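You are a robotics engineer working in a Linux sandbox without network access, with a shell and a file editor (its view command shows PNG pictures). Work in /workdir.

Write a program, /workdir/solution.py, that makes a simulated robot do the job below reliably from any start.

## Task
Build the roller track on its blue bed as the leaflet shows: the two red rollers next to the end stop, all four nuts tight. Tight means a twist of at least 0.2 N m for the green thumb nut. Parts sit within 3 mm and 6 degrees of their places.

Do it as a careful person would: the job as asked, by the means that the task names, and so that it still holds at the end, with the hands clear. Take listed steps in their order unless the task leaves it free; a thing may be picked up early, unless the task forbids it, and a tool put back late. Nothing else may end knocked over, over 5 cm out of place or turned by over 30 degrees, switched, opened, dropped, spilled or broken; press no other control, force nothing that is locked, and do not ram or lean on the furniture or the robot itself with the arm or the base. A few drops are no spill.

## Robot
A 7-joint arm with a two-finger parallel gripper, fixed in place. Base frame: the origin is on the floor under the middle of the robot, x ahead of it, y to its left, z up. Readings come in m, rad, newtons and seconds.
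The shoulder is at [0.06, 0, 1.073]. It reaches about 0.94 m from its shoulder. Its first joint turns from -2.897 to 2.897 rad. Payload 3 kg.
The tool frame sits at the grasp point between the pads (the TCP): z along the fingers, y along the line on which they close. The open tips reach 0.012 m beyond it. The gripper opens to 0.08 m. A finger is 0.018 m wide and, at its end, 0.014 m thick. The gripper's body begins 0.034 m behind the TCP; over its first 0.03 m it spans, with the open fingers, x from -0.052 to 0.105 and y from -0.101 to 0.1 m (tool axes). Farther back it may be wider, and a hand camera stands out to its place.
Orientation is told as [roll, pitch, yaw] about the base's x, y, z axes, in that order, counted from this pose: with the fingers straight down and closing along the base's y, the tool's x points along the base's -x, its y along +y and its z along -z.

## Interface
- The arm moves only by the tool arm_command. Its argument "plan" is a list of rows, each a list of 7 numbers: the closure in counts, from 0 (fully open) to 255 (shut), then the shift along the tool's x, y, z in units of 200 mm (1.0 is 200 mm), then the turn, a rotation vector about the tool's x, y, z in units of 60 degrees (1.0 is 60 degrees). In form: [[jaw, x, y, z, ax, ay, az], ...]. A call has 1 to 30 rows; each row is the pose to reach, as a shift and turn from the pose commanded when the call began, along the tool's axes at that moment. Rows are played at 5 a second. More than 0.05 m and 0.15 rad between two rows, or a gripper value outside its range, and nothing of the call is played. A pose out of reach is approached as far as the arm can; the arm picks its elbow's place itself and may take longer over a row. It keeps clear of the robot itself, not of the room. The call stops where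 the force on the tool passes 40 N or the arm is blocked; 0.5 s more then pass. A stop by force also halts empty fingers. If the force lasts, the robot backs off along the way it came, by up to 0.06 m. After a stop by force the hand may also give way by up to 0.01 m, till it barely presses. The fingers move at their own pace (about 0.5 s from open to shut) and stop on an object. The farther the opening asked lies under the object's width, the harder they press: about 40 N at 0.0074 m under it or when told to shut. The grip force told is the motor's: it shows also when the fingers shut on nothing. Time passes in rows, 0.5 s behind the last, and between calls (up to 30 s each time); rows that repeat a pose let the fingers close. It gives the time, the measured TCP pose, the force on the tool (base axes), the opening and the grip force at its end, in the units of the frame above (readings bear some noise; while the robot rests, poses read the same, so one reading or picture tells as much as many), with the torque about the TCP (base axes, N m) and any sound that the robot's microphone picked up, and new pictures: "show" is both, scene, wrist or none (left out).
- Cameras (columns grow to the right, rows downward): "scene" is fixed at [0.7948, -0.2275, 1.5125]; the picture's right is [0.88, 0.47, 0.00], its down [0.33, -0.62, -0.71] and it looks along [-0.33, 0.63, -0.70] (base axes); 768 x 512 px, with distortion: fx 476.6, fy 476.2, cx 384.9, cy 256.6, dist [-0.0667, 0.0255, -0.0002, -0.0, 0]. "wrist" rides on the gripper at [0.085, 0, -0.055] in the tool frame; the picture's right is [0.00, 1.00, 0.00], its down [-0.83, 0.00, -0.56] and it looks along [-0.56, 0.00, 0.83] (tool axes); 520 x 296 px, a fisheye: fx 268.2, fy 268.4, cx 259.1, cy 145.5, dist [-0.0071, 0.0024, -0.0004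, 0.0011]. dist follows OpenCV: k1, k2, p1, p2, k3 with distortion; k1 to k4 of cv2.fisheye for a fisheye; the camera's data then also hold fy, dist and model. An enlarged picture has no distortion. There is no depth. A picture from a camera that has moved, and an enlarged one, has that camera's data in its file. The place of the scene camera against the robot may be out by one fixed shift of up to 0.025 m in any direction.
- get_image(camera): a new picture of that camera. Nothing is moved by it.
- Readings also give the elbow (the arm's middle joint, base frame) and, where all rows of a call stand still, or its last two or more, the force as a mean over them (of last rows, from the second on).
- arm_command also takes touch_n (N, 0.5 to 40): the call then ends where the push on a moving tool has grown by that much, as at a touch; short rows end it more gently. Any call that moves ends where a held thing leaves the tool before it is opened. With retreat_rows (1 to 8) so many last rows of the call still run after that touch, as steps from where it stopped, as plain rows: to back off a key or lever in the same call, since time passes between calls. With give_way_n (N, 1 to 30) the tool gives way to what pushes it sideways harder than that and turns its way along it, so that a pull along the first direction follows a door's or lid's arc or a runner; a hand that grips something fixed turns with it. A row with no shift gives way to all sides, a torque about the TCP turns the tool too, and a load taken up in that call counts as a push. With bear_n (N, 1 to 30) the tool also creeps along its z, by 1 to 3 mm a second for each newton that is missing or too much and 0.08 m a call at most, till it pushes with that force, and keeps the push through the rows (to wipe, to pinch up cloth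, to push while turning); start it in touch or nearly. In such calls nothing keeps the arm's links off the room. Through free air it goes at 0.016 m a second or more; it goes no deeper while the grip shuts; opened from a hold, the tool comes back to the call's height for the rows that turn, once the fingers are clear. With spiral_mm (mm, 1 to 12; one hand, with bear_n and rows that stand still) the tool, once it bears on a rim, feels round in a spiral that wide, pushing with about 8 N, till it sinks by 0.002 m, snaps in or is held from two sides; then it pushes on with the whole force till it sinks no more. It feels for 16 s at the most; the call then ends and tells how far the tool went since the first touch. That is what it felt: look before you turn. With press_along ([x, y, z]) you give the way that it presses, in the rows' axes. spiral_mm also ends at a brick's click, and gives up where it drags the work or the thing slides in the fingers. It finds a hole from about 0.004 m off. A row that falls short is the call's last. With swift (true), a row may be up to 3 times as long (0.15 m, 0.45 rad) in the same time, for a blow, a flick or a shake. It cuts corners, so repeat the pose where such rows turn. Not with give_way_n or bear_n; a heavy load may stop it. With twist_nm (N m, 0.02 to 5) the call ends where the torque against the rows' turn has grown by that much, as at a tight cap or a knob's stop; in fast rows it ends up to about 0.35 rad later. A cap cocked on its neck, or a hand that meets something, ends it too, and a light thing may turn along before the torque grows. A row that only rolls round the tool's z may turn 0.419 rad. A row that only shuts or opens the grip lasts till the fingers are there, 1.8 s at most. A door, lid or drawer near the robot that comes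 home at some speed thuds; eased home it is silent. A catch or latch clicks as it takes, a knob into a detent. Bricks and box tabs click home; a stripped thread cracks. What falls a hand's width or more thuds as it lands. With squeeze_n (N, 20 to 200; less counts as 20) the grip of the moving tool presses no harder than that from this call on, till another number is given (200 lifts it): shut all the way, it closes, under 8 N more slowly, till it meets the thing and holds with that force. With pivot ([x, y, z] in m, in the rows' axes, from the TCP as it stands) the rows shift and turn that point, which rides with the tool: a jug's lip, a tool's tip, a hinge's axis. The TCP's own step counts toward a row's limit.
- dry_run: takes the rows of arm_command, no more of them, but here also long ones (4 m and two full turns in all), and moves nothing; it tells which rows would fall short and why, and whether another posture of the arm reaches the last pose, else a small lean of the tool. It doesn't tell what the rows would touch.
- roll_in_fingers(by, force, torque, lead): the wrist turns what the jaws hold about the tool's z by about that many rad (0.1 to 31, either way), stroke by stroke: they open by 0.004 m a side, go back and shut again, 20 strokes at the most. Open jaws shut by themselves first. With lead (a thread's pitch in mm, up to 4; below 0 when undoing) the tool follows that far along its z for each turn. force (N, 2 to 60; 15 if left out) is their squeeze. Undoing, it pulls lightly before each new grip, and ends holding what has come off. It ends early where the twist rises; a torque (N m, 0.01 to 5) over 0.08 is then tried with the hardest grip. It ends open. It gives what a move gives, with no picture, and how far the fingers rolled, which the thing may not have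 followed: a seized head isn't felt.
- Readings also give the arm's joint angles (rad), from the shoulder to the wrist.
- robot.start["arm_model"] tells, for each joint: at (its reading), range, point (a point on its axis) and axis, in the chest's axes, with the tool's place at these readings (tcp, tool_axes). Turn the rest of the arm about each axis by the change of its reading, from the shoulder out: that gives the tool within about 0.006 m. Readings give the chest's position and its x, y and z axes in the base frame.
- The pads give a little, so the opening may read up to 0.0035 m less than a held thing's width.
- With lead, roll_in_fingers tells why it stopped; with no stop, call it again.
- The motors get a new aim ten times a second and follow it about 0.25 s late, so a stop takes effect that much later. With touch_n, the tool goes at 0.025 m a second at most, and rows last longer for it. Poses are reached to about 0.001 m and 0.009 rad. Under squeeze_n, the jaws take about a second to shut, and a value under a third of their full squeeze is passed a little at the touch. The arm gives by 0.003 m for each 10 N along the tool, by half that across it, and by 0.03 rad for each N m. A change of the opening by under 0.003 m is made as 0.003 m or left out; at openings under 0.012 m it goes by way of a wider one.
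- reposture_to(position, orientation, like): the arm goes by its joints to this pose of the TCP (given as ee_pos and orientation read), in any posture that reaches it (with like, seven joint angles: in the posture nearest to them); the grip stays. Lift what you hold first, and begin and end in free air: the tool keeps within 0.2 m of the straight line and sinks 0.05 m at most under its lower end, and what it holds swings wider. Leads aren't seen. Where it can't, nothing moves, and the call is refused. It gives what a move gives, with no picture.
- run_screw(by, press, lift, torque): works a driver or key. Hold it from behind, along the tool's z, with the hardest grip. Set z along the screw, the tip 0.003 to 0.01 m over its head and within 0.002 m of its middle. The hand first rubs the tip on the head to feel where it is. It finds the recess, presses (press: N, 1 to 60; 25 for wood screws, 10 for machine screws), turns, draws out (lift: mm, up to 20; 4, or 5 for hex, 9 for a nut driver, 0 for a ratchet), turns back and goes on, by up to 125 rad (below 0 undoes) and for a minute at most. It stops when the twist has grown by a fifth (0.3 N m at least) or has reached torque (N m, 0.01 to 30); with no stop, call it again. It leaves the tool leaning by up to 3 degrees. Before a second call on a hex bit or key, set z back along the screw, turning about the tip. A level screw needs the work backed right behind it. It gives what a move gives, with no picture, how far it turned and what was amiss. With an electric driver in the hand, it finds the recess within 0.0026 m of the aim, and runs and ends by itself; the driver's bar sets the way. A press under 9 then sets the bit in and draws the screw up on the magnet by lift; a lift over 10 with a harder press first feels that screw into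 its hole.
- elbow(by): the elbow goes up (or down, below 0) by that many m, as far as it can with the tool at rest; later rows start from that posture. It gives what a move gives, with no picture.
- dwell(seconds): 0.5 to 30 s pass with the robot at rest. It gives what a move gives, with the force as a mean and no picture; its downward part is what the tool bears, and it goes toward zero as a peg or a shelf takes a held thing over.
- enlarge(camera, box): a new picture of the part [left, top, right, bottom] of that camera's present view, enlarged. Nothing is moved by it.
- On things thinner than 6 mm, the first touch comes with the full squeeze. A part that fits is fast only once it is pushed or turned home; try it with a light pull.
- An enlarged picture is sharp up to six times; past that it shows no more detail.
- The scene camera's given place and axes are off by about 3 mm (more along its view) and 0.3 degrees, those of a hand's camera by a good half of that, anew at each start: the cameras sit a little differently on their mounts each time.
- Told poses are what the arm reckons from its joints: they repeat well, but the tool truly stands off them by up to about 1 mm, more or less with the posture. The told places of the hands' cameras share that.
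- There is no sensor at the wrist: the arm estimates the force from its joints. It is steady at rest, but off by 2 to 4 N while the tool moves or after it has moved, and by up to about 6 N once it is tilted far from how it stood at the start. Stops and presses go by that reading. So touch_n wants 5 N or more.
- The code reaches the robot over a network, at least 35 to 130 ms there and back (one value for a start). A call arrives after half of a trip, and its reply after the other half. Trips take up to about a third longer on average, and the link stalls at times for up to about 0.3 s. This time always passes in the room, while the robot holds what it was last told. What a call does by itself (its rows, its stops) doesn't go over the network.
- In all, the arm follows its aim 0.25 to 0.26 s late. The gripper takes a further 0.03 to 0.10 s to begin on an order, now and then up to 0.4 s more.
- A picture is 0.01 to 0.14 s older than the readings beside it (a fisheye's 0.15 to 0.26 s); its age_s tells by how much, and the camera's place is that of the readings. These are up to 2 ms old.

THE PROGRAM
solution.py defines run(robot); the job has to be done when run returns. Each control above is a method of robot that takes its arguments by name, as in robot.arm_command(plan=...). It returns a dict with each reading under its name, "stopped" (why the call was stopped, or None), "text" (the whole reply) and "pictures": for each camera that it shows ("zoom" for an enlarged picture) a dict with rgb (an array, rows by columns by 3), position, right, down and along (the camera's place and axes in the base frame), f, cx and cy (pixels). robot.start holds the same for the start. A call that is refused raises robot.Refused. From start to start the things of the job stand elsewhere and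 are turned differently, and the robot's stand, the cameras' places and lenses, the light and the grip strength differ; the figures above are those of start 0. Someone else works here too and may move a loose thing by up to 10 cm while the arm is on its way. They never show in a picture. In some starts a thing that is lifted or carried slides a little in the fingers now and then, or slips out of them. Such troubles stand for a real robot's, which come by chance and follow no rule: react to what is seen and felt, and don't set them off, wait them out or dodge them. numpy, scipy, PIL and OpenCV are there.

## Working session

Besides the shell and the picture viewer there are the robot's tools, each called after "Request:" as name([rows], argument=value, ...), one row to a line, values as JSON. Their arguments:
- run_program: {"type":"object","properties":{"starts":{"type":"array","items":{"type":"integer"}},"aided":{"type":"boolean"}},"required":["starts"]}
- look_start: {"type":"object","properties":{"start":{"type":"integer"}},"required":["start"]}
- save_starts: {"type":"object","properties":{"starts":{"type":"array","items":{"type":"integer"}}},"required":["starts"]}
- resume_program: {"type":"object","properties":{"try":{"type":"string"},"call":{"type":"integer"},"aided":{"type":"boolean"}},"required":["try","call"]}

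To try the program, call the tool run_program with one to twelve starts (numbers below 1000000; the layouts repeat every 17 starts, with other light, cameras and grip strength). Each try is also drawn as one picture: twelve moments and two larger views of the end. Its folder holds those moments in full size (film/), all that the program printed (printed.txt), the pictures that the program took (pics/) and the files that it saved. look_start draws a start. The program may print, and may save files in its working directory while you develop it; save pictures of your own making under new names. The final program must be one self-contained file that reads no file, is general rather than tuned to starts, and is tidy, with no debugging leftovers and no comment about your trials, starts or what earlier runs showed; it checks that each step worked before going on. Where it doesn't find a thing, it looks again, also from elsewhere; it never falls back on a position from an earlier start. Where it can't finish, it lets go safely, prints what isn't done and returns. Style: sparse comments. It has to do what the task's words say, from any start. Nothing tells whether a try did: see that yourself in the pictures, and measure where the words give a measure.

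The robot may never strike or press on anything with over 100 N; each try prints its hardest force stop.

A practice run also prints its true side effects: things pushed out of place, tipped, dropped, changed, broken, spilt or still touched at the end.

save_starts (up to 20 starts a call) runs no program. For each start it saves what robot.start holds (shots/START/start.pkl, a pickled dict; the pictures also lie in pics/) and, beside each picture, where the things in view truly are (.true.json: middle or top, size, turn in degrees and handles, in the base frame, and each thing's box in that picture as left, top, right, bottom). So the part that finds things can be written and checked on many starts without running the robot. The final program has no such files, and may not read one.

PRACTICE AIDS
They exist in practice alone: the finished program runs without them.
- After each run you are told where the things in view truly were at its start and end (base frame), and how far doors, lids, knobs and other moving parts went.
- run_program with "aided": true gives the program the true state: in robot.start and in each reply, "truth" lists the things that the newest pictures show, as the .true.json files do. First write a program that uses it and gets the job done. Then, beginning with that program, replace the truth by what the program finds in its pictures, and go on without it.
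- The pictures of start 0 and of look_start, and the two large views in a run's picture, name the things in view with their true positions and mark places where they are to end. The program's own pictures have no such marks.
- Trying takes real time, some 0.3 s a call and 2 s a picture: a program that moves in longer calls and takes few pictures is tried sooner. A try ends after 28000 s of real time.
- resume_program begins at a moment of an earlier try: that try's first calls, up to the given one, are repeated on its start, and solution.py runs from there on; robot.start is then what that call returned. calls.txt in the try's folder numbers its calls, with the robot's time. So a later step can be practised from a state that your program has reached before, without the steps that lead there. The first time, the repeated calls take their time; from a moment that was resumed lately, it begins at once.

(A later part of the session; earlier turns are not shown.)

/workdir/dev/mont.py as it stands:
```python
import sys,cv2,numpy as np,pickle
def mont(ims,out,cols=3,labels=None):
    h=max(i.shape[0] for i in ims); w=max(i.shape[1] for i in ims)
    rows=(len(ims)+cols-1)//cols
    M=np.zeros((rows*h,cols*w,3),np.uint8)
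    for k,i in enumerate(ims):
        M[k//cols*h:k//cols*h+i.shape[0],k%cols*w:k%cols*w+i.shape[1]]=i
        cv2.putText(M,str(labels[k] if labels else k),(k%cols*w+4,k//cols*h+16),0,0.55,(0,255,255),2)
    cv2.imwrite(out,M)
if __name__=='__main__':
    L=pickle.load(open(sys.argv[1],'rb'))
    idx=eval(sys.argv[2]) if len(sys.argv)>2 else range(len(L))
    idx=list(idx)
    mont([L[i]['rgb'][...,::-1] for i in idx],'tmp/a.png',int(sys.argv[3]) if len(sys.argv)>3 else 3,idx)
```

```bash
cd /workdir; cat dev/log.py dev/mock.py dev/replay.py dev/m.py; ls runs | tail -20
```

```text
# ---- dev logging
import pickle, time, traceback, sys
LOG = open('log.txt', 'w'); CALLS = open('moves.txt', 'w'); T0 = time.time(); NCALL = [0]; TRUTH = [[]]; DUMP = open('fits.pkl', 'wb'); SEEN = {}
def fm(v, d=1): return '(' + ' '.join(f'{x:.{d}f}' for x in np.ravel(v)) + ')'
def say(*a):
    print(f'[{NCALL[0]}]', *a, file=LOG, flush=True); print('##', *a, file=CALLS, flush=True)
_ask = Arm.ask
def _logged(self, name, **arguments):
    r = _ask(self, name, **arguments); NCALL[0] += 1
    if r.get('truth'): TRUTH[0] = r['truth']
    if 'ee_pos' not in r: return r
    opts = ' '.join(f'{k}={v:.3g}' if isinstance(v, float) else f'{k}' for k, v in arguments.items() if k != 'plan')
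    extra = [l for l in r['text'].split('\n') if not l.startswith(('time', 'ee_pos', 'orientation', 'ft_', 'opening', 'grip_force', 'joint', 'elbow', 'chest', 'mean force', 'stopped in', 'stops so far'))]
    why = (r['stopped'] or '').replace('the force on the tool changed by as much as was asked', 'TOUCH').split('; the commanded')[0].replace('stopped in ', '')
    line_ = f"{NCALL[0]} t{r['time']:.0f} {name[:4]}{len(arguments.get('plan', []))} {opts} p{fm(np.array(r['ee_pos']) * 1e3)} o{fm(np.degrees(r['orientation']))} F{fm(r['ft_force'])} T{fm(r['ft_torque'], 2)} op{r['opening'] * 1e3:.1f}/{r['grip_force']:.0f} {why} " + ' '.join(extra)
    print(line_, file=CALLS, flush=True)
    if extra or (why and 'TOUCH' not in why and 'torque grew' not in why): print('   !', f'[{NCALL[0]}]', why[:150], ' '.join(extra)[:200], file=LOG, flush=True)
    return r
Arm.ask = _logged
def overlay(view, parts, others):
    im = np.ascontiguousarray(np.clip(view.rgb[..., ::-1] * (110 / max(view.rgb.mean(), 40)), 0, 255).astype(np.uint8))
    for p in parts:
        e = p.outline(view, [o for o in others if o is not p], 250)
        if not len(e): continue
        px, n, c = match_edges(view, p, e, .6e-3); q = view.project(p.world(e[:, :3]))
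        ok = (np.linalg.norm(px - q, axis=1) < 2 * np.maximum(.2e-3 / view.pixel_size(p.world(e[:, :3])), .7)) & (c > .1)
        for (x, y), o in zip(q, ok): cv2.circle(im, (int(x * 16), int(y * 16)), 12, (0, 255, 0) if o else (0, 0, 255), -1, cv2.LINE_AA, 4)
    return im
_fit = fit
def pack(p): return (p.kind.name + '!' * (p.kind is not p.kind.usual), p.pos, p.axes, p.kind.solids[0].low[1] if p.kind.name == 'hand' else 0)
def vid(v):
    key = getattr(v, 'key', None)
    if key is None:
        key = v.key = len(SEEN); SEEN[key] = 1
        pickle.dump(('rgb', key, cv2.imencode('.png', v.rgb)[1]), DUMP)
    d = {k: x for k, x in v.__dict__.items() if k not in ('rgb', 'blinds')}; d['blinds'] = [pack(b) for b in v.blinds]
    return d
def true_of(p, truth=None):
    word = {'bed': 'track bed', 'red roller': 'red brake'}.get(p.kind.name, p.kind.name)
    T = [np.array(t['centre']) for t in truth or TRUTH[0] if word in t['name'] and 'centre' in t]
    if p.kind is BED: T = [t - p.axes @ [0.0162, 0, 0.0435] for t in T]
    T = [t for t in T if np.linalg.norm(t - p.pos) < 0.03]
    return min(T, key=lambda t: np.linalg.norm(t - p.pos)) if T else None
def err(p):
    t = true_of(p)
    return '' if t is None else 'E' + fm((p.pos - t) @ p.axes * 1e3)
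def fit(part, views, free, others=()):
    p, q = _fit(part, views, free, others)
    f = sys._getframe(1)
    while f.f_code.co_name.startswith(('<', 'identify', 'best_of', 'seen')): f = f.f_back
    who = f.f_code.co_name
    pickle.dump(('fit', NCALL[0], who, pack(part), [vid(v) for v in views], free, [pack(o) for o in others], pack(p), q, true_of(p, START[0] if who.startswith('find_') else None)), DUMP); DUMP.flush()
    if not who.startswith(('find_', 'calibrate')):
        d = (p.pos - part.pos) @ part.axes * 1e3; r = np.degrees(rotvec(part.axes.T @ p.axes))
        say(f'  {who} {part.kind.name[:6]}{'!' * (p.kind is not p.kind.usual)} z{(p.pos[2] - .74) * 1e3:.0f} q{q:.2f} d{fm(d)} r{fm(r)} {err(p) or fm(p.pos * 1e3)}')
        for i, v in enumerate(views): cv2.imwrite(f'fit_{NCALL[0]:04d}_{who[:7]}_{part.kind.name[:3]}{i}.jpg', overlay(v, [p], others), [1, 80])
    return p, q
def traced(cls, name, describe=None):
    old = getattr(cls, name)
    def new(self, *a, **k):
        if describe is None: say(name, *[f'{x.kind.name} {fm(x.pos * 1e3, 0)}' for x in a if isinstance(x, Part)], f'real{time.time() - T0:.0f}')
        r = old(self, *a, **k)
        if describe: say(name, describe(self, r, *a))
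        return r
    setattr(cls, name, new)
for name in ('fill', 'move_aside', 'tip_over', 'unload', 'tighten'): traced(Builder, name)
_init = Trouble.__init__
Trouble.__init__ = lambda s, m: say('TROUBLE', m) or _init(s, m)
traced(Eye, 'calibrate', lambda s, r, *a: f'mount{fm(r[0] * 1e3)} point{fm(r[1] * 1e3)} miss{fm(r[2] * 1e3, 2)}')
traced(Bench, 'take_stock', lambda s, r, *a: f'bed{fm(s.bed.pos * 1e3)} yaw{math.degrees(angle_of(s.bed.axes[:, 0])):.1f} leaf{s.leaflet and fm(s.bed.local(s.leaflet.pos) * 1e3, 0)} ' + ' '.join(p.kind.name[:2] + fm(p.pos * 1e3, 0) for p in s.loose) + f' real{time.time() - T0:.0f}')
traced(Worker, 'grip', lambda s, r, p, pos, axes: f'lean{math.degrees(lean_of(axes)):.0f} yaw{wrist_yaw(pos, axes):.1f} held{fm(s.held.pos * 1e3)} op{s.arm.opening * 1e3:.1f} grip{s.arm.reply["grip_force"]:.0f}')
traced(Worker, 'lower', lambda s, r, t, *a: f'{r} off{fm((s.held.placed(s.arm.pos, s.arm.axes).pos - t.pos) @ t.axes * 1e3)} F{fm(s.arm.force)}')
_run = run
START = [None]
def run(robot):
    START[0] = robot.start.get('truth')
    try: _run(robot)
    except Exception: say('CRASH', traceback.format_exc()[-500:]); print('crash', traceback.format_exc()[-80:])
    say('END', f'real{time.time() - T0:.0f}')
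# usage: python3 dev/mock.py layouts...   control-flow smoke test with a perfect robot and perfect sight
exec(open('/workdir/dev/replay.py').read())
import traceback
START = pickle.load(open('/workdir/shots/0/start.pkl', 'rb'))
class Mock:
    class Refused(Exception): pass
    def __init__(self):
        self.start = START; self.pos = np.array(START['ee_pos']); self.axes = DOWN.copy(); self.opening = .08; self.calls = 0; self.spun = 0; self.width = 0; self.least = 1
    def reply(self, stopped=None, pictures=None):
        self.calls += 1
        return dict(ee_pos=self.pos, orientation=Rotation.from_matrix(self.axes @ DOWN.T).as_euler('xyz'), opening=self.opening, ft_force=[0, 0, 0], ft_torque=[0, 0, 0], stopped=stopped, pictures=pictures, grip_force=30, text='', time=0)
    def get_image(self, camera): return self.reply(pictures=START['pictures'])
    def enlarge(self, camera, box):
        assert 0 <= box[0] < box[2] <= 520 and 0 <= box[1] < box[3] <= 296, box
        return self.reply(pictures={'zoom': START['pictures']['wrist']})
    def arm_command(self, plan, **o):
        assert 1 <= len(plan) <= 30
        p0, a0 = self.pos, self.axes
        for r in plan:
            p, a = p0 + a0 @ np.array(r[1:4]) * .2, a0 @ turn(np.array(r[4:]) * math.pi / 3)
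            s = rotvec(self.axes.T @ a)
            if np.linalg.norm(p - self.pos) > .05 or np.linalg.norm(s) > (.419 if flat(s) < 1e-3 else .15): raise self.Refused('row too long')
            self.pos, self.axes = p, a
            self.least = min(self.least, spare_reach(p, a))
            if not YAW_RANGE[0] - .2 < wrist_yaw(p, a) < YAW_RANGE[1] + .2: print('YAW', wrist_yaw(p, a))
        self.opening = max(.08 * (1 - plan[-1][0] / 255), self.width if plan[-1][0] > 250 else 0)
        if 'twist_nm' in o:
            self.spun += 1
            if self.spun > 3: return self.reply('the torque grew by the amount asked')
        return self.reply()
def play(k):
    global fit, identify
    b, V = layout(k); robot = Mock(); B = Builder(robot); out = []
    def find_work():
        B.bench = bench = b; B.calibrated = True
        b.chart = Chart(V, SHOULDER * [1, 1, 0] + 0.5 * heading(azimuth(b.bed.pos)) + b.height * Z, 0.62)
        b.chart.explain(b.things())
        for p in b.loose:
            if p.kind is STEEL:
                t = min([t for t in truths(k) if t.kind is STEEL], key=lambda t: flat(t.pos - p.pos)); p.pos, p.axes = t.pos, t.axes
            if not is_upright(p): p.kind, p.axes = ON_EDGE[p.kind], level_axes(p)
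            b.note_stand(p)
    B.bench = b; B.find_work = find_work; B.survey = lambda: B.survey_views(azimuth(b.bed.pos))
    fit = lambda part, views, free, others=(): (part, 1.0)
    identify = lambda part, *a: (part, 1.0)
    grip, tighten, aside = B.grip, B.tighten, B.move_aside
    def g(part, pos, axes):
        robot.width = part.kind.width - MM; room = b.room(part.pos, part)
        gap = room.gap(pos, axes, part.kind.width + part.kind.slack)
        if gap < 2.5 * MM or lean_of(axes) > .3: out.append(f'{part.kind.name[:3]}:L{math.degrees(lean_of(axes)):.0f}g{gap * 1e3:.1f}')
        grip(part, pos, axes)
    def t(seat): robot.spun = 0; tighten(seat)
    def a(part): out.append('ASIDE-' + part.kind.name[:3]); aside(part)
    B.grip, B.tighten, B.move_aside = g, t, a
    t0 = time.time(); B.build(); B.withdraw()
    print(k, len(b.built), f'calls{robot.calls} reach{robot.least * 1e3:.0f}', *out, f'{time.time() - t0:.0f}s', flush=True)
if __name__ == '__main__':
    for k in sys.argv[1:]:
        try: play(int(k))
        except Exception: print(k, traceback.format_exc()[-600:])
import pickle, glob, sys, time, os
exec(''.join(open(f).read() for f in sorted(glob.glob('/workdir/src/*.py'))))
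np.set_printoptions(precision=2, suppress=True, linewidth=200)
KINDS = {k.name: k for k in (BED, STEEL, RED, KEEPER, RAIL, SPACER, NUT, STOP, LEAFLET, CRADLE, STICKS)}; KINDS.update({k.name + '!': e for k, e in ON_EDGE.items()})
def fm(v, d=1): return '(' + ' '.join(f'{x:.{d}f}' for x in np.ravel(v)) + ')'
def unpack(t):
    if t[0] == 'hand': return Part(hand_kind(round(abs(t[3]) / MM * 2) / 2 if t[3] > 0 else round((abs(t[3]) / MM - 15) * 2) / 2), t[1], t[2])
    return Part(KINDS[t[0]], t[1], t[2])
def records(run, whos=None):
    rgb = {}
    with open(f'/workdir/runs/{run}/fits.pkl', 'rb') as f:
        while True:
            try: r = pickle.load(f)
            except Exception: return
            if r[0] == 'rgb': rgb[r[1]] = r[2]; continue
            _, call, who, part, views, free, others, res, q, truth = r
            if whos and not who.startswith(whos): continue
            V = []
            for d in views:
                v = View.__new__(View); v.__dict__.update(d); v.rgb = cv2.imdecode(rgb[d['key']], 1); v.blinds = [unpack(b) for b in d['blinds']]; V.append(v)
            yield dict(call=call, who=who, part=unpack(part), views=V, free=free, others=[unpack(o) for o in others], res=unpack(res), q=q, truth=truth)
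def overlay(view, parts, others=(), s=1, dots=True):
    im = np.ascontiguousarray(np.clip(view.rgb[..., ::-1] * (110 / max(view.rgb.mean(), 40)), 0, 255).astype(np.uint8))
    if s != 1: im = cv2.resize(im, None, fx=s, fy=s, interpolation=cv2.INTER_CUBIC)
    for p in parts if dots else []:
        e = p.outline(view, [o for o in others if o is not p], 250)
        if not len(e): continue
        px, n, c = match_edges(view, p, e, .6e-3); q = view.project(p.world(e[:, :3]))
        ok = (np.linalg.norm(px - q, axis=1) < 2 * np.maximum(.2e-3 / view.pixel_size(p.world(e[:, :3])), .7)) & (c > .1)
        for (x, y), o in zip(q, ok): cv2.circle(im, (int(((x + .5) * s - .5) * 16), int(((y + .5) * s - .5) * 16)), 12, (0, 255, 0) if o else (0, 0, 255), -1, cv2.LINE_AA, 4)
    return im
def mont(ims, cols, path='/workdir/tmp/a.png'):
    h = max(i.shape[0] for i in ims); w = max(i.shape[1] for i in ims); rows = -(-len(ims) // cols)
    out = np.zeros((rows * h, cols * w, 3), np.uint8)
    for k, i in enumerate(ims): out[k // cols * h:k // cols * h + i.shape[0], k % cols * w:k % cols * w + i.shape[1]] = i
    cv2.imwrite(path, out)
import json
def layout(k):
    """Bench as surveyed, with the survey views."""
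    d = glob.glob(f'/workdir/runs/0[12][90]_start{340 + k}')[0]
    s = pickle.load(open(d + '/bench.pkl', 'rb')); rgb = {}
    with open(d + '/fits.pkl', 'rb') as f:
        while True:
            try: r = pickle.load(f)
            except Exception: break
            if r[0] == 'rgb': rgb[r[1]] = r[2]
    V = []
    for e in s['views']:
        v = View.__new__(View); v.__dict__.update(e); v.rgb = cv2.imdecode(rgb[e['key']], 1); v.blinds = [unpack(b) for b in e['blinds']]; V.append(v)
    b = Bench(); b.height = s['height']; b.bed = unpack(s['bed']); b.leaflet = unpack(s['leaflet']); b.loose = [unpack(p) for p in s['loose']]
    return b, V
def truths(k):
    T = json.load(open(f'/workdir/shots/{k}/pics/000_scene.true.json')); T = T if isinstance(T, list) else T['things']
    out = []
    for t in T:
        kind = [v for n, v in {'steel': STEEL, 'red': RED, 'keeper': KEEPER, 'rail': RAIL, 'spacer': SPACER, 'stop': STOP, 'nut': NUT, 'bed': BED}.items() if n in t['name']]
        if not kind: continue
        y = math.radians(t['yaw'] + (90 if kind[0] in (STEEL, RED, STOP) else 0)); p = np.array(t['centre'], float)
        if kind[0] is BED: p[2] = .74; p -= .0162 * heading(y)
        out.append(Part(kind[0], p, turn(y * Z)))
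    return out
import sys,glob,cv2
sys.path.insert(0,'/workdir/dev')
from mont import mont
fs=[f for a in sys.argv[2:] for f in sorted(glob.glob(a))]
mont([cv2.imread(f) for f in fs],'/workdir/tmp/a.png',int(sys.argv[1]),[f.split('/')[-1][4:-4] for f in fs])
022_start379
022_start380
022_start382
022_start384
022_start385
022_start386
022_start387
022_start390
023_start391
023_start392
023_start394
023_start395
023_start396
023_start397
023_start399
023_start401
023_start402
023_start403
023_start404
023_start407
```

```bash
cd /workdir/runs; for s in 391 395 396 399 401 402 403 404; do echo == $s; grep -n -E "TROUBLE|   !" 023_start$s/log.txt | grep -v "spiral\|feel\|since the first" | cut -c1-220 | head -12; done
```

```text
== 391
118:   ! [328] row 6: the force on the tool passed its limit at 40 N (the readings are from after the stop) 
120:   ! [330] row 3: the force on the tool passed its limit at 40 N (the readings are from after the stop) 
129:   ! [350] row 8: the held thing left the tool heard: thud, thud
130:[350] TROUBLE the part slipped out of the fingers
== 395
122:[339] TROUBLE the fingers could not take the spacer
== 396
== 399
== 401
== 402
125:[356] TROUBLE the fingers could not take the spacer
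247:[856] TROUBLE the fingers did not get round the nut
259:[967] TROUBLE the fingers could not take the end stop
== 403
133:[381] TROUBLE the fingers could not take the spacer
== 404
138:   ! [385] row 6: the held thing left the tool 
139:[385] TROUBLE the part slipped out of the fingers
```

```bash
cd /workdir/runs; sed -n 108,135p 023_start391/log.txt | cut -c1-200; grep -n -E "^3(2[0-9]|3[0-4]) " 023_start391/moves.txt | cut -c1-200
```

```text
[300] lower True off(-0.7 0.3 6.6) F(-0.7 0.5 0.8)
[312]   locate_bed bed z-1 q0.86 d(-0.0 -0.2 -0.7) r(-0.1 0.1 0.0) E(0.7 0.1 -0.6)
[312]   is_filled keeper z40 q0.96 d(0.1 -0.2 -0.1) r(0.0 0.1 -0.0) E(0.2 -0.0 -1.1)
[312] unload real1319
[312] fill spacer (-142 -68 53) real1319
[314]   examine spacer z8 q1.00 d(0.1 0.2 -0.0) r(0.0 0.0 0.0) E(-0.3 -0.6 -0.5)
[321]   inspect_grip spacer z108 q0.98 d(0.0 0.0 0.2) r(0.0 0.2 0.0) E(-0.4 -0.5 -0.0)
[321] grip lean0 yaw-0.3 held(-0.6 0.0 3.9) op13.1 grip42
[324]   locate_bed bed z-1 q0.94 d(0.0 -0.1 -0.6) r(0.0 -0.0 -0.1) E(0.6 -0.1 -0.6)
[326]   inspect_grip spacer z108 q0.98 d(0.0 0.0 -0.0) r(-0.0 0.1 0.0) E(-0.1 -0.5 -0.2)
   ! [328] row 6: the force on the tool passed its limit at 40 N (the readings are from after the stop) 
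[329]   inspect_grip spacer z82 q0.98 d(0.0 0.0 0.0) r(-0.0 0.2 0.0) E(-0.1 -0.4 -0.7)
   ! [330] row 3: the force on the tool passed its limit at 40 N (the readings are from after the stop) 
[331] lower True off(0.1 0.3 0.7) F(-1.2 -0.9 -0.3)
[340]   locate_bed bed z-1 q0.94 d(0.1 -0.1 -0.5) r(-0.0 -0.0 -0.0) E(0.7 -0.2 -0.5)
[340]   is_filled spacer z52 q0.95 d(-0.0 0.6 0.4) r(0.0 0.0 0.0) E(0.4 0.3 -0.8)
[340] unload real1430
[340] fill spacer (-142 68 53) real1430
[342]   examine spacer z9 q1.00 d(0.4 0.8 -0.0) r(0.0 0.0 0.0) E(-0.3 -0.2 -0.5)
[349]   inspect_grip spacer z108 q0.98 d(0.0 0.1 -0.0) r(0.0 0.1 0.0) E(-0.1 -0.4 -0.3)
[349] grip lean10 yaw0.5 held(-0.1 0.1 5.9) op13.1 grip42
   ! [350] row 8: the held thing left the tool heard: thud, thud
[350] TROUBLE the part slipped out of the fingers
[350] unload real1458
[369] take_stock bed(509.4 546.1 738.5) yaw-51.7 leaf(11 161 2) gu(423 432 755) gu(396 409 755) th(624 335 747) th(544 218 746) th(735 340 747) th(704 396 747) en(635 228 769) sp(646 269 748) sp(783 1
[369] fill spacer (-142 68 53) real1647
[375]   locate_bed bed z-1 q0.96 d(-0.1 -0.2 -0.2) r(0.0 -0.1 0.0) E(0.6 -0.3 -0.2)
[375]   is_filled spacer z41 q0.39 d(1.1 -1.1 -10.9) r(0.0 0.0 0.0) (474.3 698.1 781.3)
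294:320 t654 arm_22 touch_n=15 p(525.0 164.5 851.9) o(0.0 0.0 -0.1) F(-1.3 -0.4 0.7) T(0.14 -0.02 -0.02) op13.1/42  
297:322 t659 arm_19  p(399.4 640.7 926.0) o(0.3 0.1 38.4) F(-0.8 0.2 0.5) T(0.08 0.11 -0.03) op13.1/42  
299:325 t662 arm_7  p(367.8 615.1 851.8) o(-0.1 -0.1 38.4) F(-1.1 0.1 1.0) T(0.07 -0.03 0.06) op13.1/42  
301:327 t664 arm_3 touch_n=6 p(368.0 615.3 847.3) o(-0.1 -0.1 38.4) F(-1.2 -0.2 0.3) T(0.07 -0.07 0.02) op13.1/42  
302:328 t665 arm_13 touch_n=6 p(367.6 615.2 826.2) o(-0.1 -0.1 38.4) F(-1.4 0.0 1.2) T(0.10 0.02 0.14) op13.4/42 row 6: the force on the tool passed its limit at 40 N (the readings are from after the 
304:330 t668 arm_3 bear_n=8 spiral_mm=3 press_along p(367.8 615.1 796.6) o(-0.1 -0.1 38.4) F(-1.2 -0.3 -0.3) T(0.08 -0.04 0.05) op13.1/42 row 3: the force on the tool passed its limit at 40 N (the rea
305:331 t669 arm_3 touch_n=6 p(367.8 615.2 796.5) o(-0.1 -0.1 38.4) F(-1.2 -0.9 -0.3) T(0.13 -0.08 0.03) op13.1/42 row 2: TOUCH 
307:332 t671 arm_3  p(367.8 615.2 796.4) o(-0.1 -0.1 38.4) F(-1.0 -0.7 -0.5) T(0.13 -0.07 0.03) op20.2/0  
308:333 t674 arm_14 touch_n=15 p(367.6 615.3 851.7) o(-0.1 -0.1 38.4) F(-1.1 0.1 0.0) T(0.06 -0.15 0.04) op20.2/0  
309:334 t676 arm_3  p(367.6 615.3 851.7) o(-0.1 -0.1 38.4) F(-1.1 0.1 0.1) T(0.06 -0.15 0.04) op80.0/0  
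```

```bash
cd /workdir/runs; for e in "395 339" "402 356" "403 381" "402 856" "402 967"; do set -- $e; echo == $e; grep -B9 -E "^$2 t" 023_start$1/moves.txt | cut -c1-170; done
```

```text
== 395 339
## fill spacer (-142 68 53) real1486
331 t691 arm_17  p(640.7 -252.9 857.0) o(0.2 -20.1 -0.1) F(0.0 -1.3 0.0) T(0.13 0.07 0.00) op80.0/0  
##   examine spacer z9 q0.98 d(-0.1 0.3 0.0) r(0.0 0.0 0.0) E(0.0 0.2 0.1)
333 t695 arm_3  p(640.7 -252.9 857.0) o(0.2 -20.1 -0.1) F(0.1 -1.3 0.0) T(0.13 0.06 0.01) op25.5/0  
334 t697 arm_7  p(600.5 -243.0 854.7) o(0.3 -20.2 -15.2) F(0.9 -0.8 -0.2) T(-0.08 0.10 0.02) op25.5/0  
335 t702 arm_19 touch_n=6 p(627.2 -250.5 777.1) o(0.3 -20.2 -15.3) F(0.4 -1.1 -2.3) T(-0.02 0.08 0.05) op25.5/0  
336 t703 arm_4  p(628.6 -250.2 776.9) o(-0.3 -19.9 -14.9) F(-0.1 0.0 -1.5) T(-0.15 0.00 0.02) op25.5/0  
337 t705 arm_7 touch_n=6 p(635.8 -251.7 756.1) o(-0.3 -19.9 -14.9) F(-0.8 -0.8 -3.2) T(-0.07 0.07 0.12) op25.5/0  
338 t706 arm_3 squeeze_n=200 p(635.8 -251.6 756.1) o(-0.3 -19.9 -14.9) F(-0.8 -0.8 -3.2) T(-0.07 0.07 0.12) op0.0/32  
339 t708 arm_3  p(635.8 -251.7 756.1) o(-0.3 -19.9 -14.9) F(-0.8 -0.8 -3.2) T(-0.07 0.07 0.11) op26.0/0  
== 402 356
347 t692 arm_23  p(662.4 287.0 851.9) o(0.2 0.0 0.0) F(-2.1 0.8 -1.1) T(-0.14 -0.13 0.07) op80.0/0  
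##   examine spacer z9 q1.00 d(-0.2 -0.0 -0.0) r(0.0 0.0 0.0) E(0.2 -0.1 0.2)
349 t699 arm_22  p(767.5 295.0 869.6) o(-7.9 26.4 162.6) F(-1.5 -0.9 -2.3) T(-0.01 0.04 -0.01) op80.0/0  
350 t700 arm_6  p(776.9 294.9 855.3) o(-0.1 30.0 179.8) F(-1.0 0.0 0.8) T(-0.09 -0.04 -0.14) op80.0/0  
##   examine spacer z9 q0.96 d(0.3 0.6 -0.0) r(0.0 0.0 0.0) E(-0.0 -0.5 0.2)
352 t703 arm_3  p(776.9 294.8 855.3) o(-0.1 30.0 179.8) F(-0.9 0.0 0.7) T(-0.11 -0.05 -0.12) op26.2/0  
353 t705 arm_8  p(803.6 279.7 855.0) o(-0.1 30.2 -165.0) F(-2.4 -0.7 0.1) T(-0.11 -0.12 -0.05) op26.2/0  
354 t710 arm_21 touch_n=6 p(847.3 291.2 775.6) o(-0.1 30.2 -165.0) F(1.1 -1.4 4.4) T(0.10 0.49 0.13) op26.2/0  
355 t711 arm_7 touch_n=6 p(853.9 293.1 762.9) o(-0.1 30.1 -165.0) F(0.4 0.5 0.1) T(-0.15 0.11 0.03) op26.2/0 row 5: TOUCH 
356 t712 arm_3  p(854.3 293.0 763.6) o(-0.1 30.2 -165.0) F(1.0 0.0 0.8) T(-0.03 0.28 -0.09) op26.2/0  
== 403 381
## unload real1533
## fill spacer (142 68 53) real1533
374 t790 arm_12  p(745.7 213.0 851.6) o(-0.1 -0.1 120.1) F(-0.1 1.0 -0.6) T(-0.14 0.01 -0.10) op79.8/0  
##   examine spacer z9 q1.00 d(0.2 -0.3 -0.0) r(0.0 0.0 0.0) E(0.1 -0.3 -0.0)
376 t800 arm_3  p(745.7 212.9 851.6) o(-0.1 -0.1 120.1) F(-0.2 0.9 -0.5) T(-0.14 0.00 -0.10) op26.3/0  
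377 t802 arm_7  p(765.5 177.9 851.3) o(-0.1 -0.1 105.3) F(-1.6 0.3 0.5) T(-0.06 -0.08 0.03) op26.3/0  
378 t806 arm_18 touch_n=6 p(766.0 177.8 776.0) o(-0.1 -0.1 105.3) F(0.4 1.2 1.5) T(-0.10 0.06 -0.01) op26.3/0  
379 t809 arm_7 touch_n=6 p(766.0 178.0 753.4) o(-0.1 -0.1 105.3) F(0.7 -0.1 1.4) T(-0.02 0.14 0.12) op26.3/0  
380 t810 arm_3 squeeze_n=200 p(765.9 178.0 753.5) o(-0.1 -0.1 105.3) F(0.6 -0.1 1.4) T(-0.01 0.13 0.12) op0.0/18  
381 t812 arm_3  p(765.9 177.9 753.5) o(-0.1 -0.1 105.3) F(0.6 -0.1 1.4) T(-0.01 0.13 0.12) op26.0/0  
== 402 856
849 t1624 arm_3 touch_n=6 p(687.8 484.7 848.4) o(0.0 -0.8 142.0) F(-1.1 0.0 1.4) T(-0.11 -0.02 -0.08) op25.6/29  
850 t1626 arm_4  p(686.9 484.6 848.4) o(0.0 -0.8 142.0) F(-1.1 -1.6 -1.2) T(0.05 0.25 -0.11) op25.6/29  
851 t1627 arm_7 touch_n=6 p(686.9 484.6 833.2) o(0.0 -0.7 142.0) F(-3.7 -0.9 3.4) T(-0.02 -0.26 0.04) op25.6/29 row 5: TOUCH 
## lower True off(-0.3 0.0 6.8) F(-3.7 -0.9 3.4)
852 t1629 arm_3  p(686.9 483.5 833.4) o(-0.3 -1.1 142.0) F(-2.6 0.5 0.6) T(-0.22 -0.18 -0.08) op31.6/0  
## tighten thumb nut (142 68 81) real3265
853 t1630 arm_6 touch_n=15 p(686.7 483.6 852.6) o(-0.3 -1.1 142.0) F(-3.2 -0.5 -0.4) T(-0.09 -0.32 -0.07) op31.6/0  
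854 t1632 arm_3  p(686.8 483.6 852.6) o(-0.3 -1.1 142.0) F(-3.2 -0.5 -0.4) T(-0.10 -0.30 -0.05) op35.5/0  
855 t1636 arm_16  p(686.5 483.9 852.2) o(-0.3 -0.1 -133.0) F(-2.1 0.2 -1.4) T(-0.12 -0.09 -0.07) op35.5/0  
856 t1637 arm_7 touch_n=6 p(686.6 483.9 845.7) o(-0.3 -0.1 -133.0) F(-2.9 -1.6 -0.1) T(0.15 -0.32 -0.05) op35.5/0 row 3: TOUCH 
== 402 967
##   locate_bed bed z-0 q0.84 d(0.0 -0.1 -0.4) r(0.0 0.0 0.0) E(-0.5 -0.1 0.3)
##   is_filled thumb  z82 q0.79 d(0.1 -0.1 1.2) r(0.0 0.0 0.0) (686.6 484.6 822.0)
## unload real3547
## fill end stop (173 0 38) real3547
961 t1834 arm_15  p(762.2 46.8 886.4) o(0.1 0.2 72.5) F(-2.4 0.7 0.6) T(-0.11 -0.27 0.11) op79.6/0  
##   examine end st z29 q0.99 d(0.2 -0.3 -0.7) r(0.0 0.0 0.2) E(0.0 -0.8 -0.5)
964 t1836 arm_3  p(762.2 46.8 886.4) o(0.1 0.2 72.5) F(-2.4 0.7 0.6) T(-0.12 -0.27 0.10) op36.0/0  
965 t1838 arm_6  p(760.6 46.0 852.3) o(-0.2 0.0 72.4) F(-2.4 -3.2 -0.7) T(0.39 -0.12 -0.02) op36.0/0  
966 t1840 arm_9 touch_n=6 p(760.9 45.7 819.4) o(-0.2 0.0 72.4) F(-0.6 -1.1 2.3) T(0.08 0.08 -0.06) op36.0/0 row 9: TOUCH 
967 t1841 arm_3  p(760.9 45.6 819.3) o(-0.2 0.0 72.4) F(-0.6 -1.0 2.3) T(0.07 0.09 -0.03) op36.0/0  
```

```bash
cd /workdir/runs; ls 023_start391 | grep -v "^fit_"; for d in 02[123]_start*; do n=$(grep -c "\] grip lean" $d/log.txt); s=$(grep -c "left the tool" $d/log.txt); sl=$(grep "inspect_grip" $d/log.txt | awk '{gsub(/[d()]/," "); print}' | wc -l); echo -n "$d g$n s$s; "; done; echo; grep -E "left the tool|grip lean|move_aside" 023_start394/log.txt | cut -c1-100 | tail -42
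```

```text
calls.txt
film
film.png
fits.pkl
log.txt
moves.txt
pics
printed.txt
solution.py
021_start359 g8 s0; 021_start364 g8 s0; 021_start366 g19 s0; 021_start371 g10 s0; 022_start374 g0 s0; 022_start375 g0 s0; 022_start377 g0 s0; 022_start378 g0 s0; 022_start379 g0 s0; 022_start380 g0 s0; 022_start382 g0 s0; 022_start384 g0 s0; 022_start385 g0 s0; 022_start386 g0 s0; 022_start387 g0 s0; 022_start390 g0 s0; 023_start391 g21 s1; 023_start392 g12 s1; 023_start394 g32 s5; 023_start395 g21 s0; 023_start396 g20 s0; 023_start397 g8 s0; 023_start399 g20 s0; 023_start401 g21 s0; 023_start402 g20 s0; 023_start403 g19 s0; 023_start404 g19 s1; 023_start407 g10 s0; 
[485] move_aside thumb nut (519 273 747) real1989
[496] grip lean0 yaw1.3 held(-0.2 -0.1 5.5) op25.5 grip38
[507] move_aside thumb nut (606 309 747) real2038
[516] grip lean0 yaw1.6 held(-0.1 -0.0 5.4) op25.5 grip38
[526] move_aside thumb nut (659 360 747) real2083
[535] grip lean0 yaw1.8 held(0.3 -0.0 5.4) op25.2 grip38
[545] move_aside thumb nut (674 280 747) real2129
[555] grip lean0 yaw1.1 held(-0.4 -0.0 5.4) op25.2 grip38
[607] move_aside thumb nut (470 208 747) real2343
[619] grip lean0 yaw1.6 held(-0.1 -0.0 5.3) op25.5 grip38
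[631] move_aside thumb nut (528 137 747) real2387
[640] grip lean0 yaw0.8 held(-0.3 -0.0 5.8) op24.8 grip38
[650] move_aside end stop (612 175 770) real2433
[660] grip lean0 yaw1.9 held(-1.4 -0.0 23.8) op21.0 grip38
[670] move_aside thumb nut (729 207 747) real2475
[679] grip lean0 yaw1.3 held(0.3 -0.0 5.3) op25.5 grip38
[713] move_aside thumb nut (589 299 747) real2608
[722] grip lean0 yaw1.6 held(-0.2 -0.1 5.1) op25.5 grip39
[732] move_aside thumb nut (680 368 747) real2645
[742] grip lean0 yaw-1.6 held(0.2 -0.1 5.9) op25.2 grip38
[752] move_aside end stop (711 287 770) real2697
[762] grip lean0 yaw2.9 held(-0.4 0.1 23.3) op21.0 grip37
[772] move_aside thumb nut (588 67 747) real2735
[782] grip lean0 yaw2.0 held(0.3 -0.0 5.9) op25.5 grip38
[815] move_aside end stop (498 167 770) real2856
[828] grip lean0 yaw1.7 held(-0.3 0.0 25.0) op21.0 grip38
   ! [830] row 9: the held thing left the tool heard: thud
[853] move_aside thumb nut (569 217 747) real2970
[862] grip lean0 yaw1.4 held(-0.5 -0.0 6.0) op24.8 grip38
[872] move_aside thumb nut (619 147 747) real3013
   ! [880] row 13: the held thing left the tool 
[942] move_aside end stop (291 232 770) real3260
[968] move_aside thumb nut (530 127 747) real3332
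[978] grip lean0 yaw1.6 held(-0.4 -0.0 5.3) op25.5 grip38
   ! [980] row 19: the held thing left the tool 
[1004] move_aside thumb nut (618 148 747) real3415
[1016] grip lean0 yaw1.6 held(-0.8 -0.0 5.8) op25.2 grip37
[1026] move_aside thumb nut (689 198 747) real3446
[1036] grip lean0 yaw1.5 held(-0.0 -0.0 5.2) op25.5 grip38
[1046] move_aside thumb nut (601 58 747) real3473
[1055] grip lean0 yaw1.5 held(0.3 -0.0 5.6) op24.8 grip38
   ! [1056] row 12: the held thing left the tool heard: thud
```

```bash
cd /workdir/runs; for d in 023_start*; do echo -n "$d: "; grep "inspect_grip" $d/log.txt | python3 -c "
import sys,re
o=[]
for l in sys.stdin:
    m=re.search(r'inspect_grip (\S+).* d\(([^)]*)\)',l); d=[float(x) for x in m.group(2).split()]
    if abs(d[2])>1.3: o.append(m.group(1)[:3]+f'{d[2]:.0f}')
print(len(o),' '.join(o))"; done; grep -E "left the tool" -B3 023_start39[124]/moves.txt 023_start404/moves.txt | grep -v "##" | sed 's/023_start//; s/.moves.txt//' | cut -c1-150 | grep -v "^--"
```

```text
023_start391: 2 spa-3 end-2
023_start392: 1 ste-3
023_start394: 4 red-2 thu2 end-2 end-2
023_start395: 6 end-2 spa2 thu1 thu1 thu2 end-2
023_start396: 0 
023_start397: 2 red-1 ste-2
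023_start399: 2 ste-3 end-2
023_start401: 2 kee-2 end-2
023_start402: 2 end-2 end2
023_start403: 1 thu-4
023_start404: 1 end-2
023_start407: 0 
391-348 t708 arm_22 touch_n=15 p(569.4 159.8 853.5) o(0.0 -10.1 45.1) F(-1.3 -1.1 1.1) T(0.14 0.03 0.00) op13.1/42  
391:350 t711 arm_21  p(601.9 371.9 885.5) o(-0.1 -9.2 42.2) F(-1.4 -1.1 0.1) T(0.09 -0.08 -0.04) op0.0/32 row 8: the held thing left the tool heard: t
392-332 t662 arm_23 touch_n=15 p(674.3 190.7 854.0) o(-0.3 0.0 90.3) F(-0.5 -0.6 -1.7) T(0.13 0.24 -0.14) op12.9/26  
392:334 t665 arm_21  p(634.1 393.1 878.9) o(0.0 0.2 106.8) F(-0.4 -1.3 -1.7) T(0.04 0.23 0.03) op0.0/20 row 7: the held thing left the tool heard: thu
394-458 t916 arm_17 touch_n=6 p(316.5 389.4 778.4) o(0.1 -0.4 133.7) F(-0.1 0.0 0.9) T(0.26 0.14 0.17) op19.9/0  
394-459 t918 arm_7 touch_n=6 p(316.5 389.2 757.8) o(0.1 -0.4 133.7) F(-1.1 -0.1 -0.5) T(0.21 0.04 0.08) op19.9/0  
394-460 t920 arm_3 squeeze_n=200 p(316.5 389.2 757.8) o(0.1 -0.4 133.7) F(-1.3 0.0 -0.2) T(0.26 0.09 0.11) op13.3/38  
394:461 t923 arm_21 touch_n=15 p(316.3 389.7 841.5) o(0.1 -0.4 133.7) F(-0.1 0.2 0.9) T(0.11 -0.08 -0.27) op0.0/30 row 17: the held thing left the too
394-829 t1780 arm_3 touch_n=15 p(498.8 168.4 896.1) o(0.1 -0.2 120.1) F(-2.0 1.1 -0.8) T(0.09 0.01 -0.14) op21.0/38  
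394:830 t1783 arm_11  p(628.6 298.5 895.4) o(0.3 -0.8 166.4) F(-0.4 -0.2 0.6) T(0.19 0.10 0.03) op0.0/30 row 9: the held thing left the tool heard: th
394-877 t1902 arm_18 touch_n=6 p(618.6 148.3 772.4) o(0.2 0.1 104.9) F(-1.5 0.3 0.5) T(0.23 0.01 0.14) op38.1/0  
394-878 t1904 arm_6 touch_n=6 p(618.5 147.6 753.5) o(0.2 0.1 104.9) F(-1.6 -0.9 0.9) T(0.32 -0.25 0.17) op38.1/0  
394-879 t1905 arm_3 squeeze_n=200 p(618.5 147.6 753.5) o(0.2 0.1 104.9) F(-1.6 -0.8 1.0) T(0.31 -0.24 0.18) op25.5/38  
394:880 t1908 arm_22 touch_n=15 p(618.4 148.1 818.2) o(0.1 0.1 104.9) F(-2.3 0.3 0.6) T(0.22 -0.07 -0.17) op0.0/29 row 13: the held thing left the too
394-979 t2182 arm_8  p(598.9 57.6 851.9) o(-0.1 0.0 90.1) F(-0.6 1.0 0.1) T(0.07 0.23 -0.03) op25.5/38  
394:980 t2186 arm_19 touch_n=6 p(599.5 57.3 767.4) o(-0.1 0.0 90.1) F(-1.3 0.1 0.8) T(0.20 -0.13 0.00) op0.0/29 row 19: the held thing left the tool 
394-1054 t2362 arm_22 touch_n=15 p(601.3 58.6 853.2) o(-0.2 0.0 90.2) F(-0.8 0.2 0.4) T(0.10 0.05 -0.22) op24.8/38  
394:1056 t2365 arm_12  p(748.4 268.8 852.2) o(-0.2 -0.1 104.9) F(-1.0 0.9 0.4) T(0.19 -0.06 -0.06) op0.0/26 row 12: the held thing left the tool heard
404-382 t800 arm_18 touch_n=6 p(727.1 412.4 776.9) o(0.1 -9.9 105.0) F(-0.5 0.6 -0.2) T(0.00 -0.17 0.10) op26.0/0  
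404-383 t802 arm_7 touch_n=6 p(726.2 415.8 755.0) o(0.1 -9.9 105.0) F(0.0 -0.2 0.2) T(-0.20 -0.17 0.01) op26.0/0  
404-384 t804 arm_3 squeeze_n=200 p(726.2 415.8 755.1) o(0.1 -9.9 105.0) F(-0.4 -0.2 0.3) T(-0.20 -0.21 0.01) op13.0/40  
404:385 t805 arm_22 touch_n=15 p(726.2 415.5 782.5) o(0.1 -10.0 105.0) F(-0.6 -0.1 -0.4) T(-0.29 -0.33 -0.08) op0.0/32 row 6: the held thing left the 
```

```bash
cd /workdir/runs; cat 023_start*/log.txt | python3 -c "
import sys,re,collections
best={}
n=0
for l in sys.stdin:
    if ' END ' in l: n+=1
    m=re.match(r'\[(\d+)\]\s+(examine|is_filled) (\S+).* q(\S+)',l)
    if m:
        k=(m.group(2),m.group(3),n,m.group(1)); best[k]=max(best.get(k,0),float(m.group(4)))
D=collections.defaultdict(list)
for k,v in best.items(): D[k[:2]].append(v)
for k in sorted(D): v=sorted(D[k]); print(k,len(v),v[:7],v[len(v)//2])
"; cd /workdir; cp -r src tmp/src_ctx4
```

```text
('examine', 'end') 14 [0.27, 0.98, 0.98, 0.98, 0.99, 0.99, 0.99] 1.0
('examine', 'guide') 48 [0.68, 0.69, 0.7, 0.71, 0.72, 0.76, 0.78] 0.94
('examine', 'keeper') 23 [0.86, 0.87, 0.87, 0.9, 0.9, 0.91, 0.91] 0.93
('examine', 'keeper!') 23 [0.45, 0.47, 0.48, 0.5, 0.51, 0.51, 0.51] 0.56
('examine', 'red') 29 [0.73, 0.73, 0.74, 0.74, 0.75, 0.75, 0.76] 0.8
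('examine', 'spacer') 65 [0.69, 0.69, 0.93, 0.94, 0.95, 0.95, 0.95] 1.0
('examine', 'steel') 53 [0.67, 0.75, 0.76, 0.76, 0.76, 0.77, 0.77] 0.82
('examine', 'thumb') 50 [0.68, 0.69, 0.71, 0.71, 0.71, 0.72, 0.72] 0.77
('is_filled', 'end') 8 [0.92, 0.93, 0.93, 0.93, 0.98, 0.98, 0.98] 0.98
('is_filled', 'guide') 17 [0.89, 0.9, 0.91, 0.91, 0.92, 0.92, 0.94] 0.95
('is_filled', 'keeper') 37 [0.56, 0.67, 0.68, 0.68, 0.73, 0.74, 0.74] 0.9
('is_filled', 'red') 24 [0.76, 0.78, 0.78, 0.79, 0.79, 0.8, 0.8] 0.81
('is_filled', 'spacer') 53 [0.47, 0.49, 0.86, 0.87, 0.88, 0.89, 0.9] 0.94
('is_filled', 'steel') 48 [0.73, 0.73, 0.74, 0.74, 0.75, 0.75, 0.75] 0.8
('is_filled', 'thumb') 33 [0.73, 0.76, 0.76, 0.76, 0.77, 0.77, 0.77] 0.79
```

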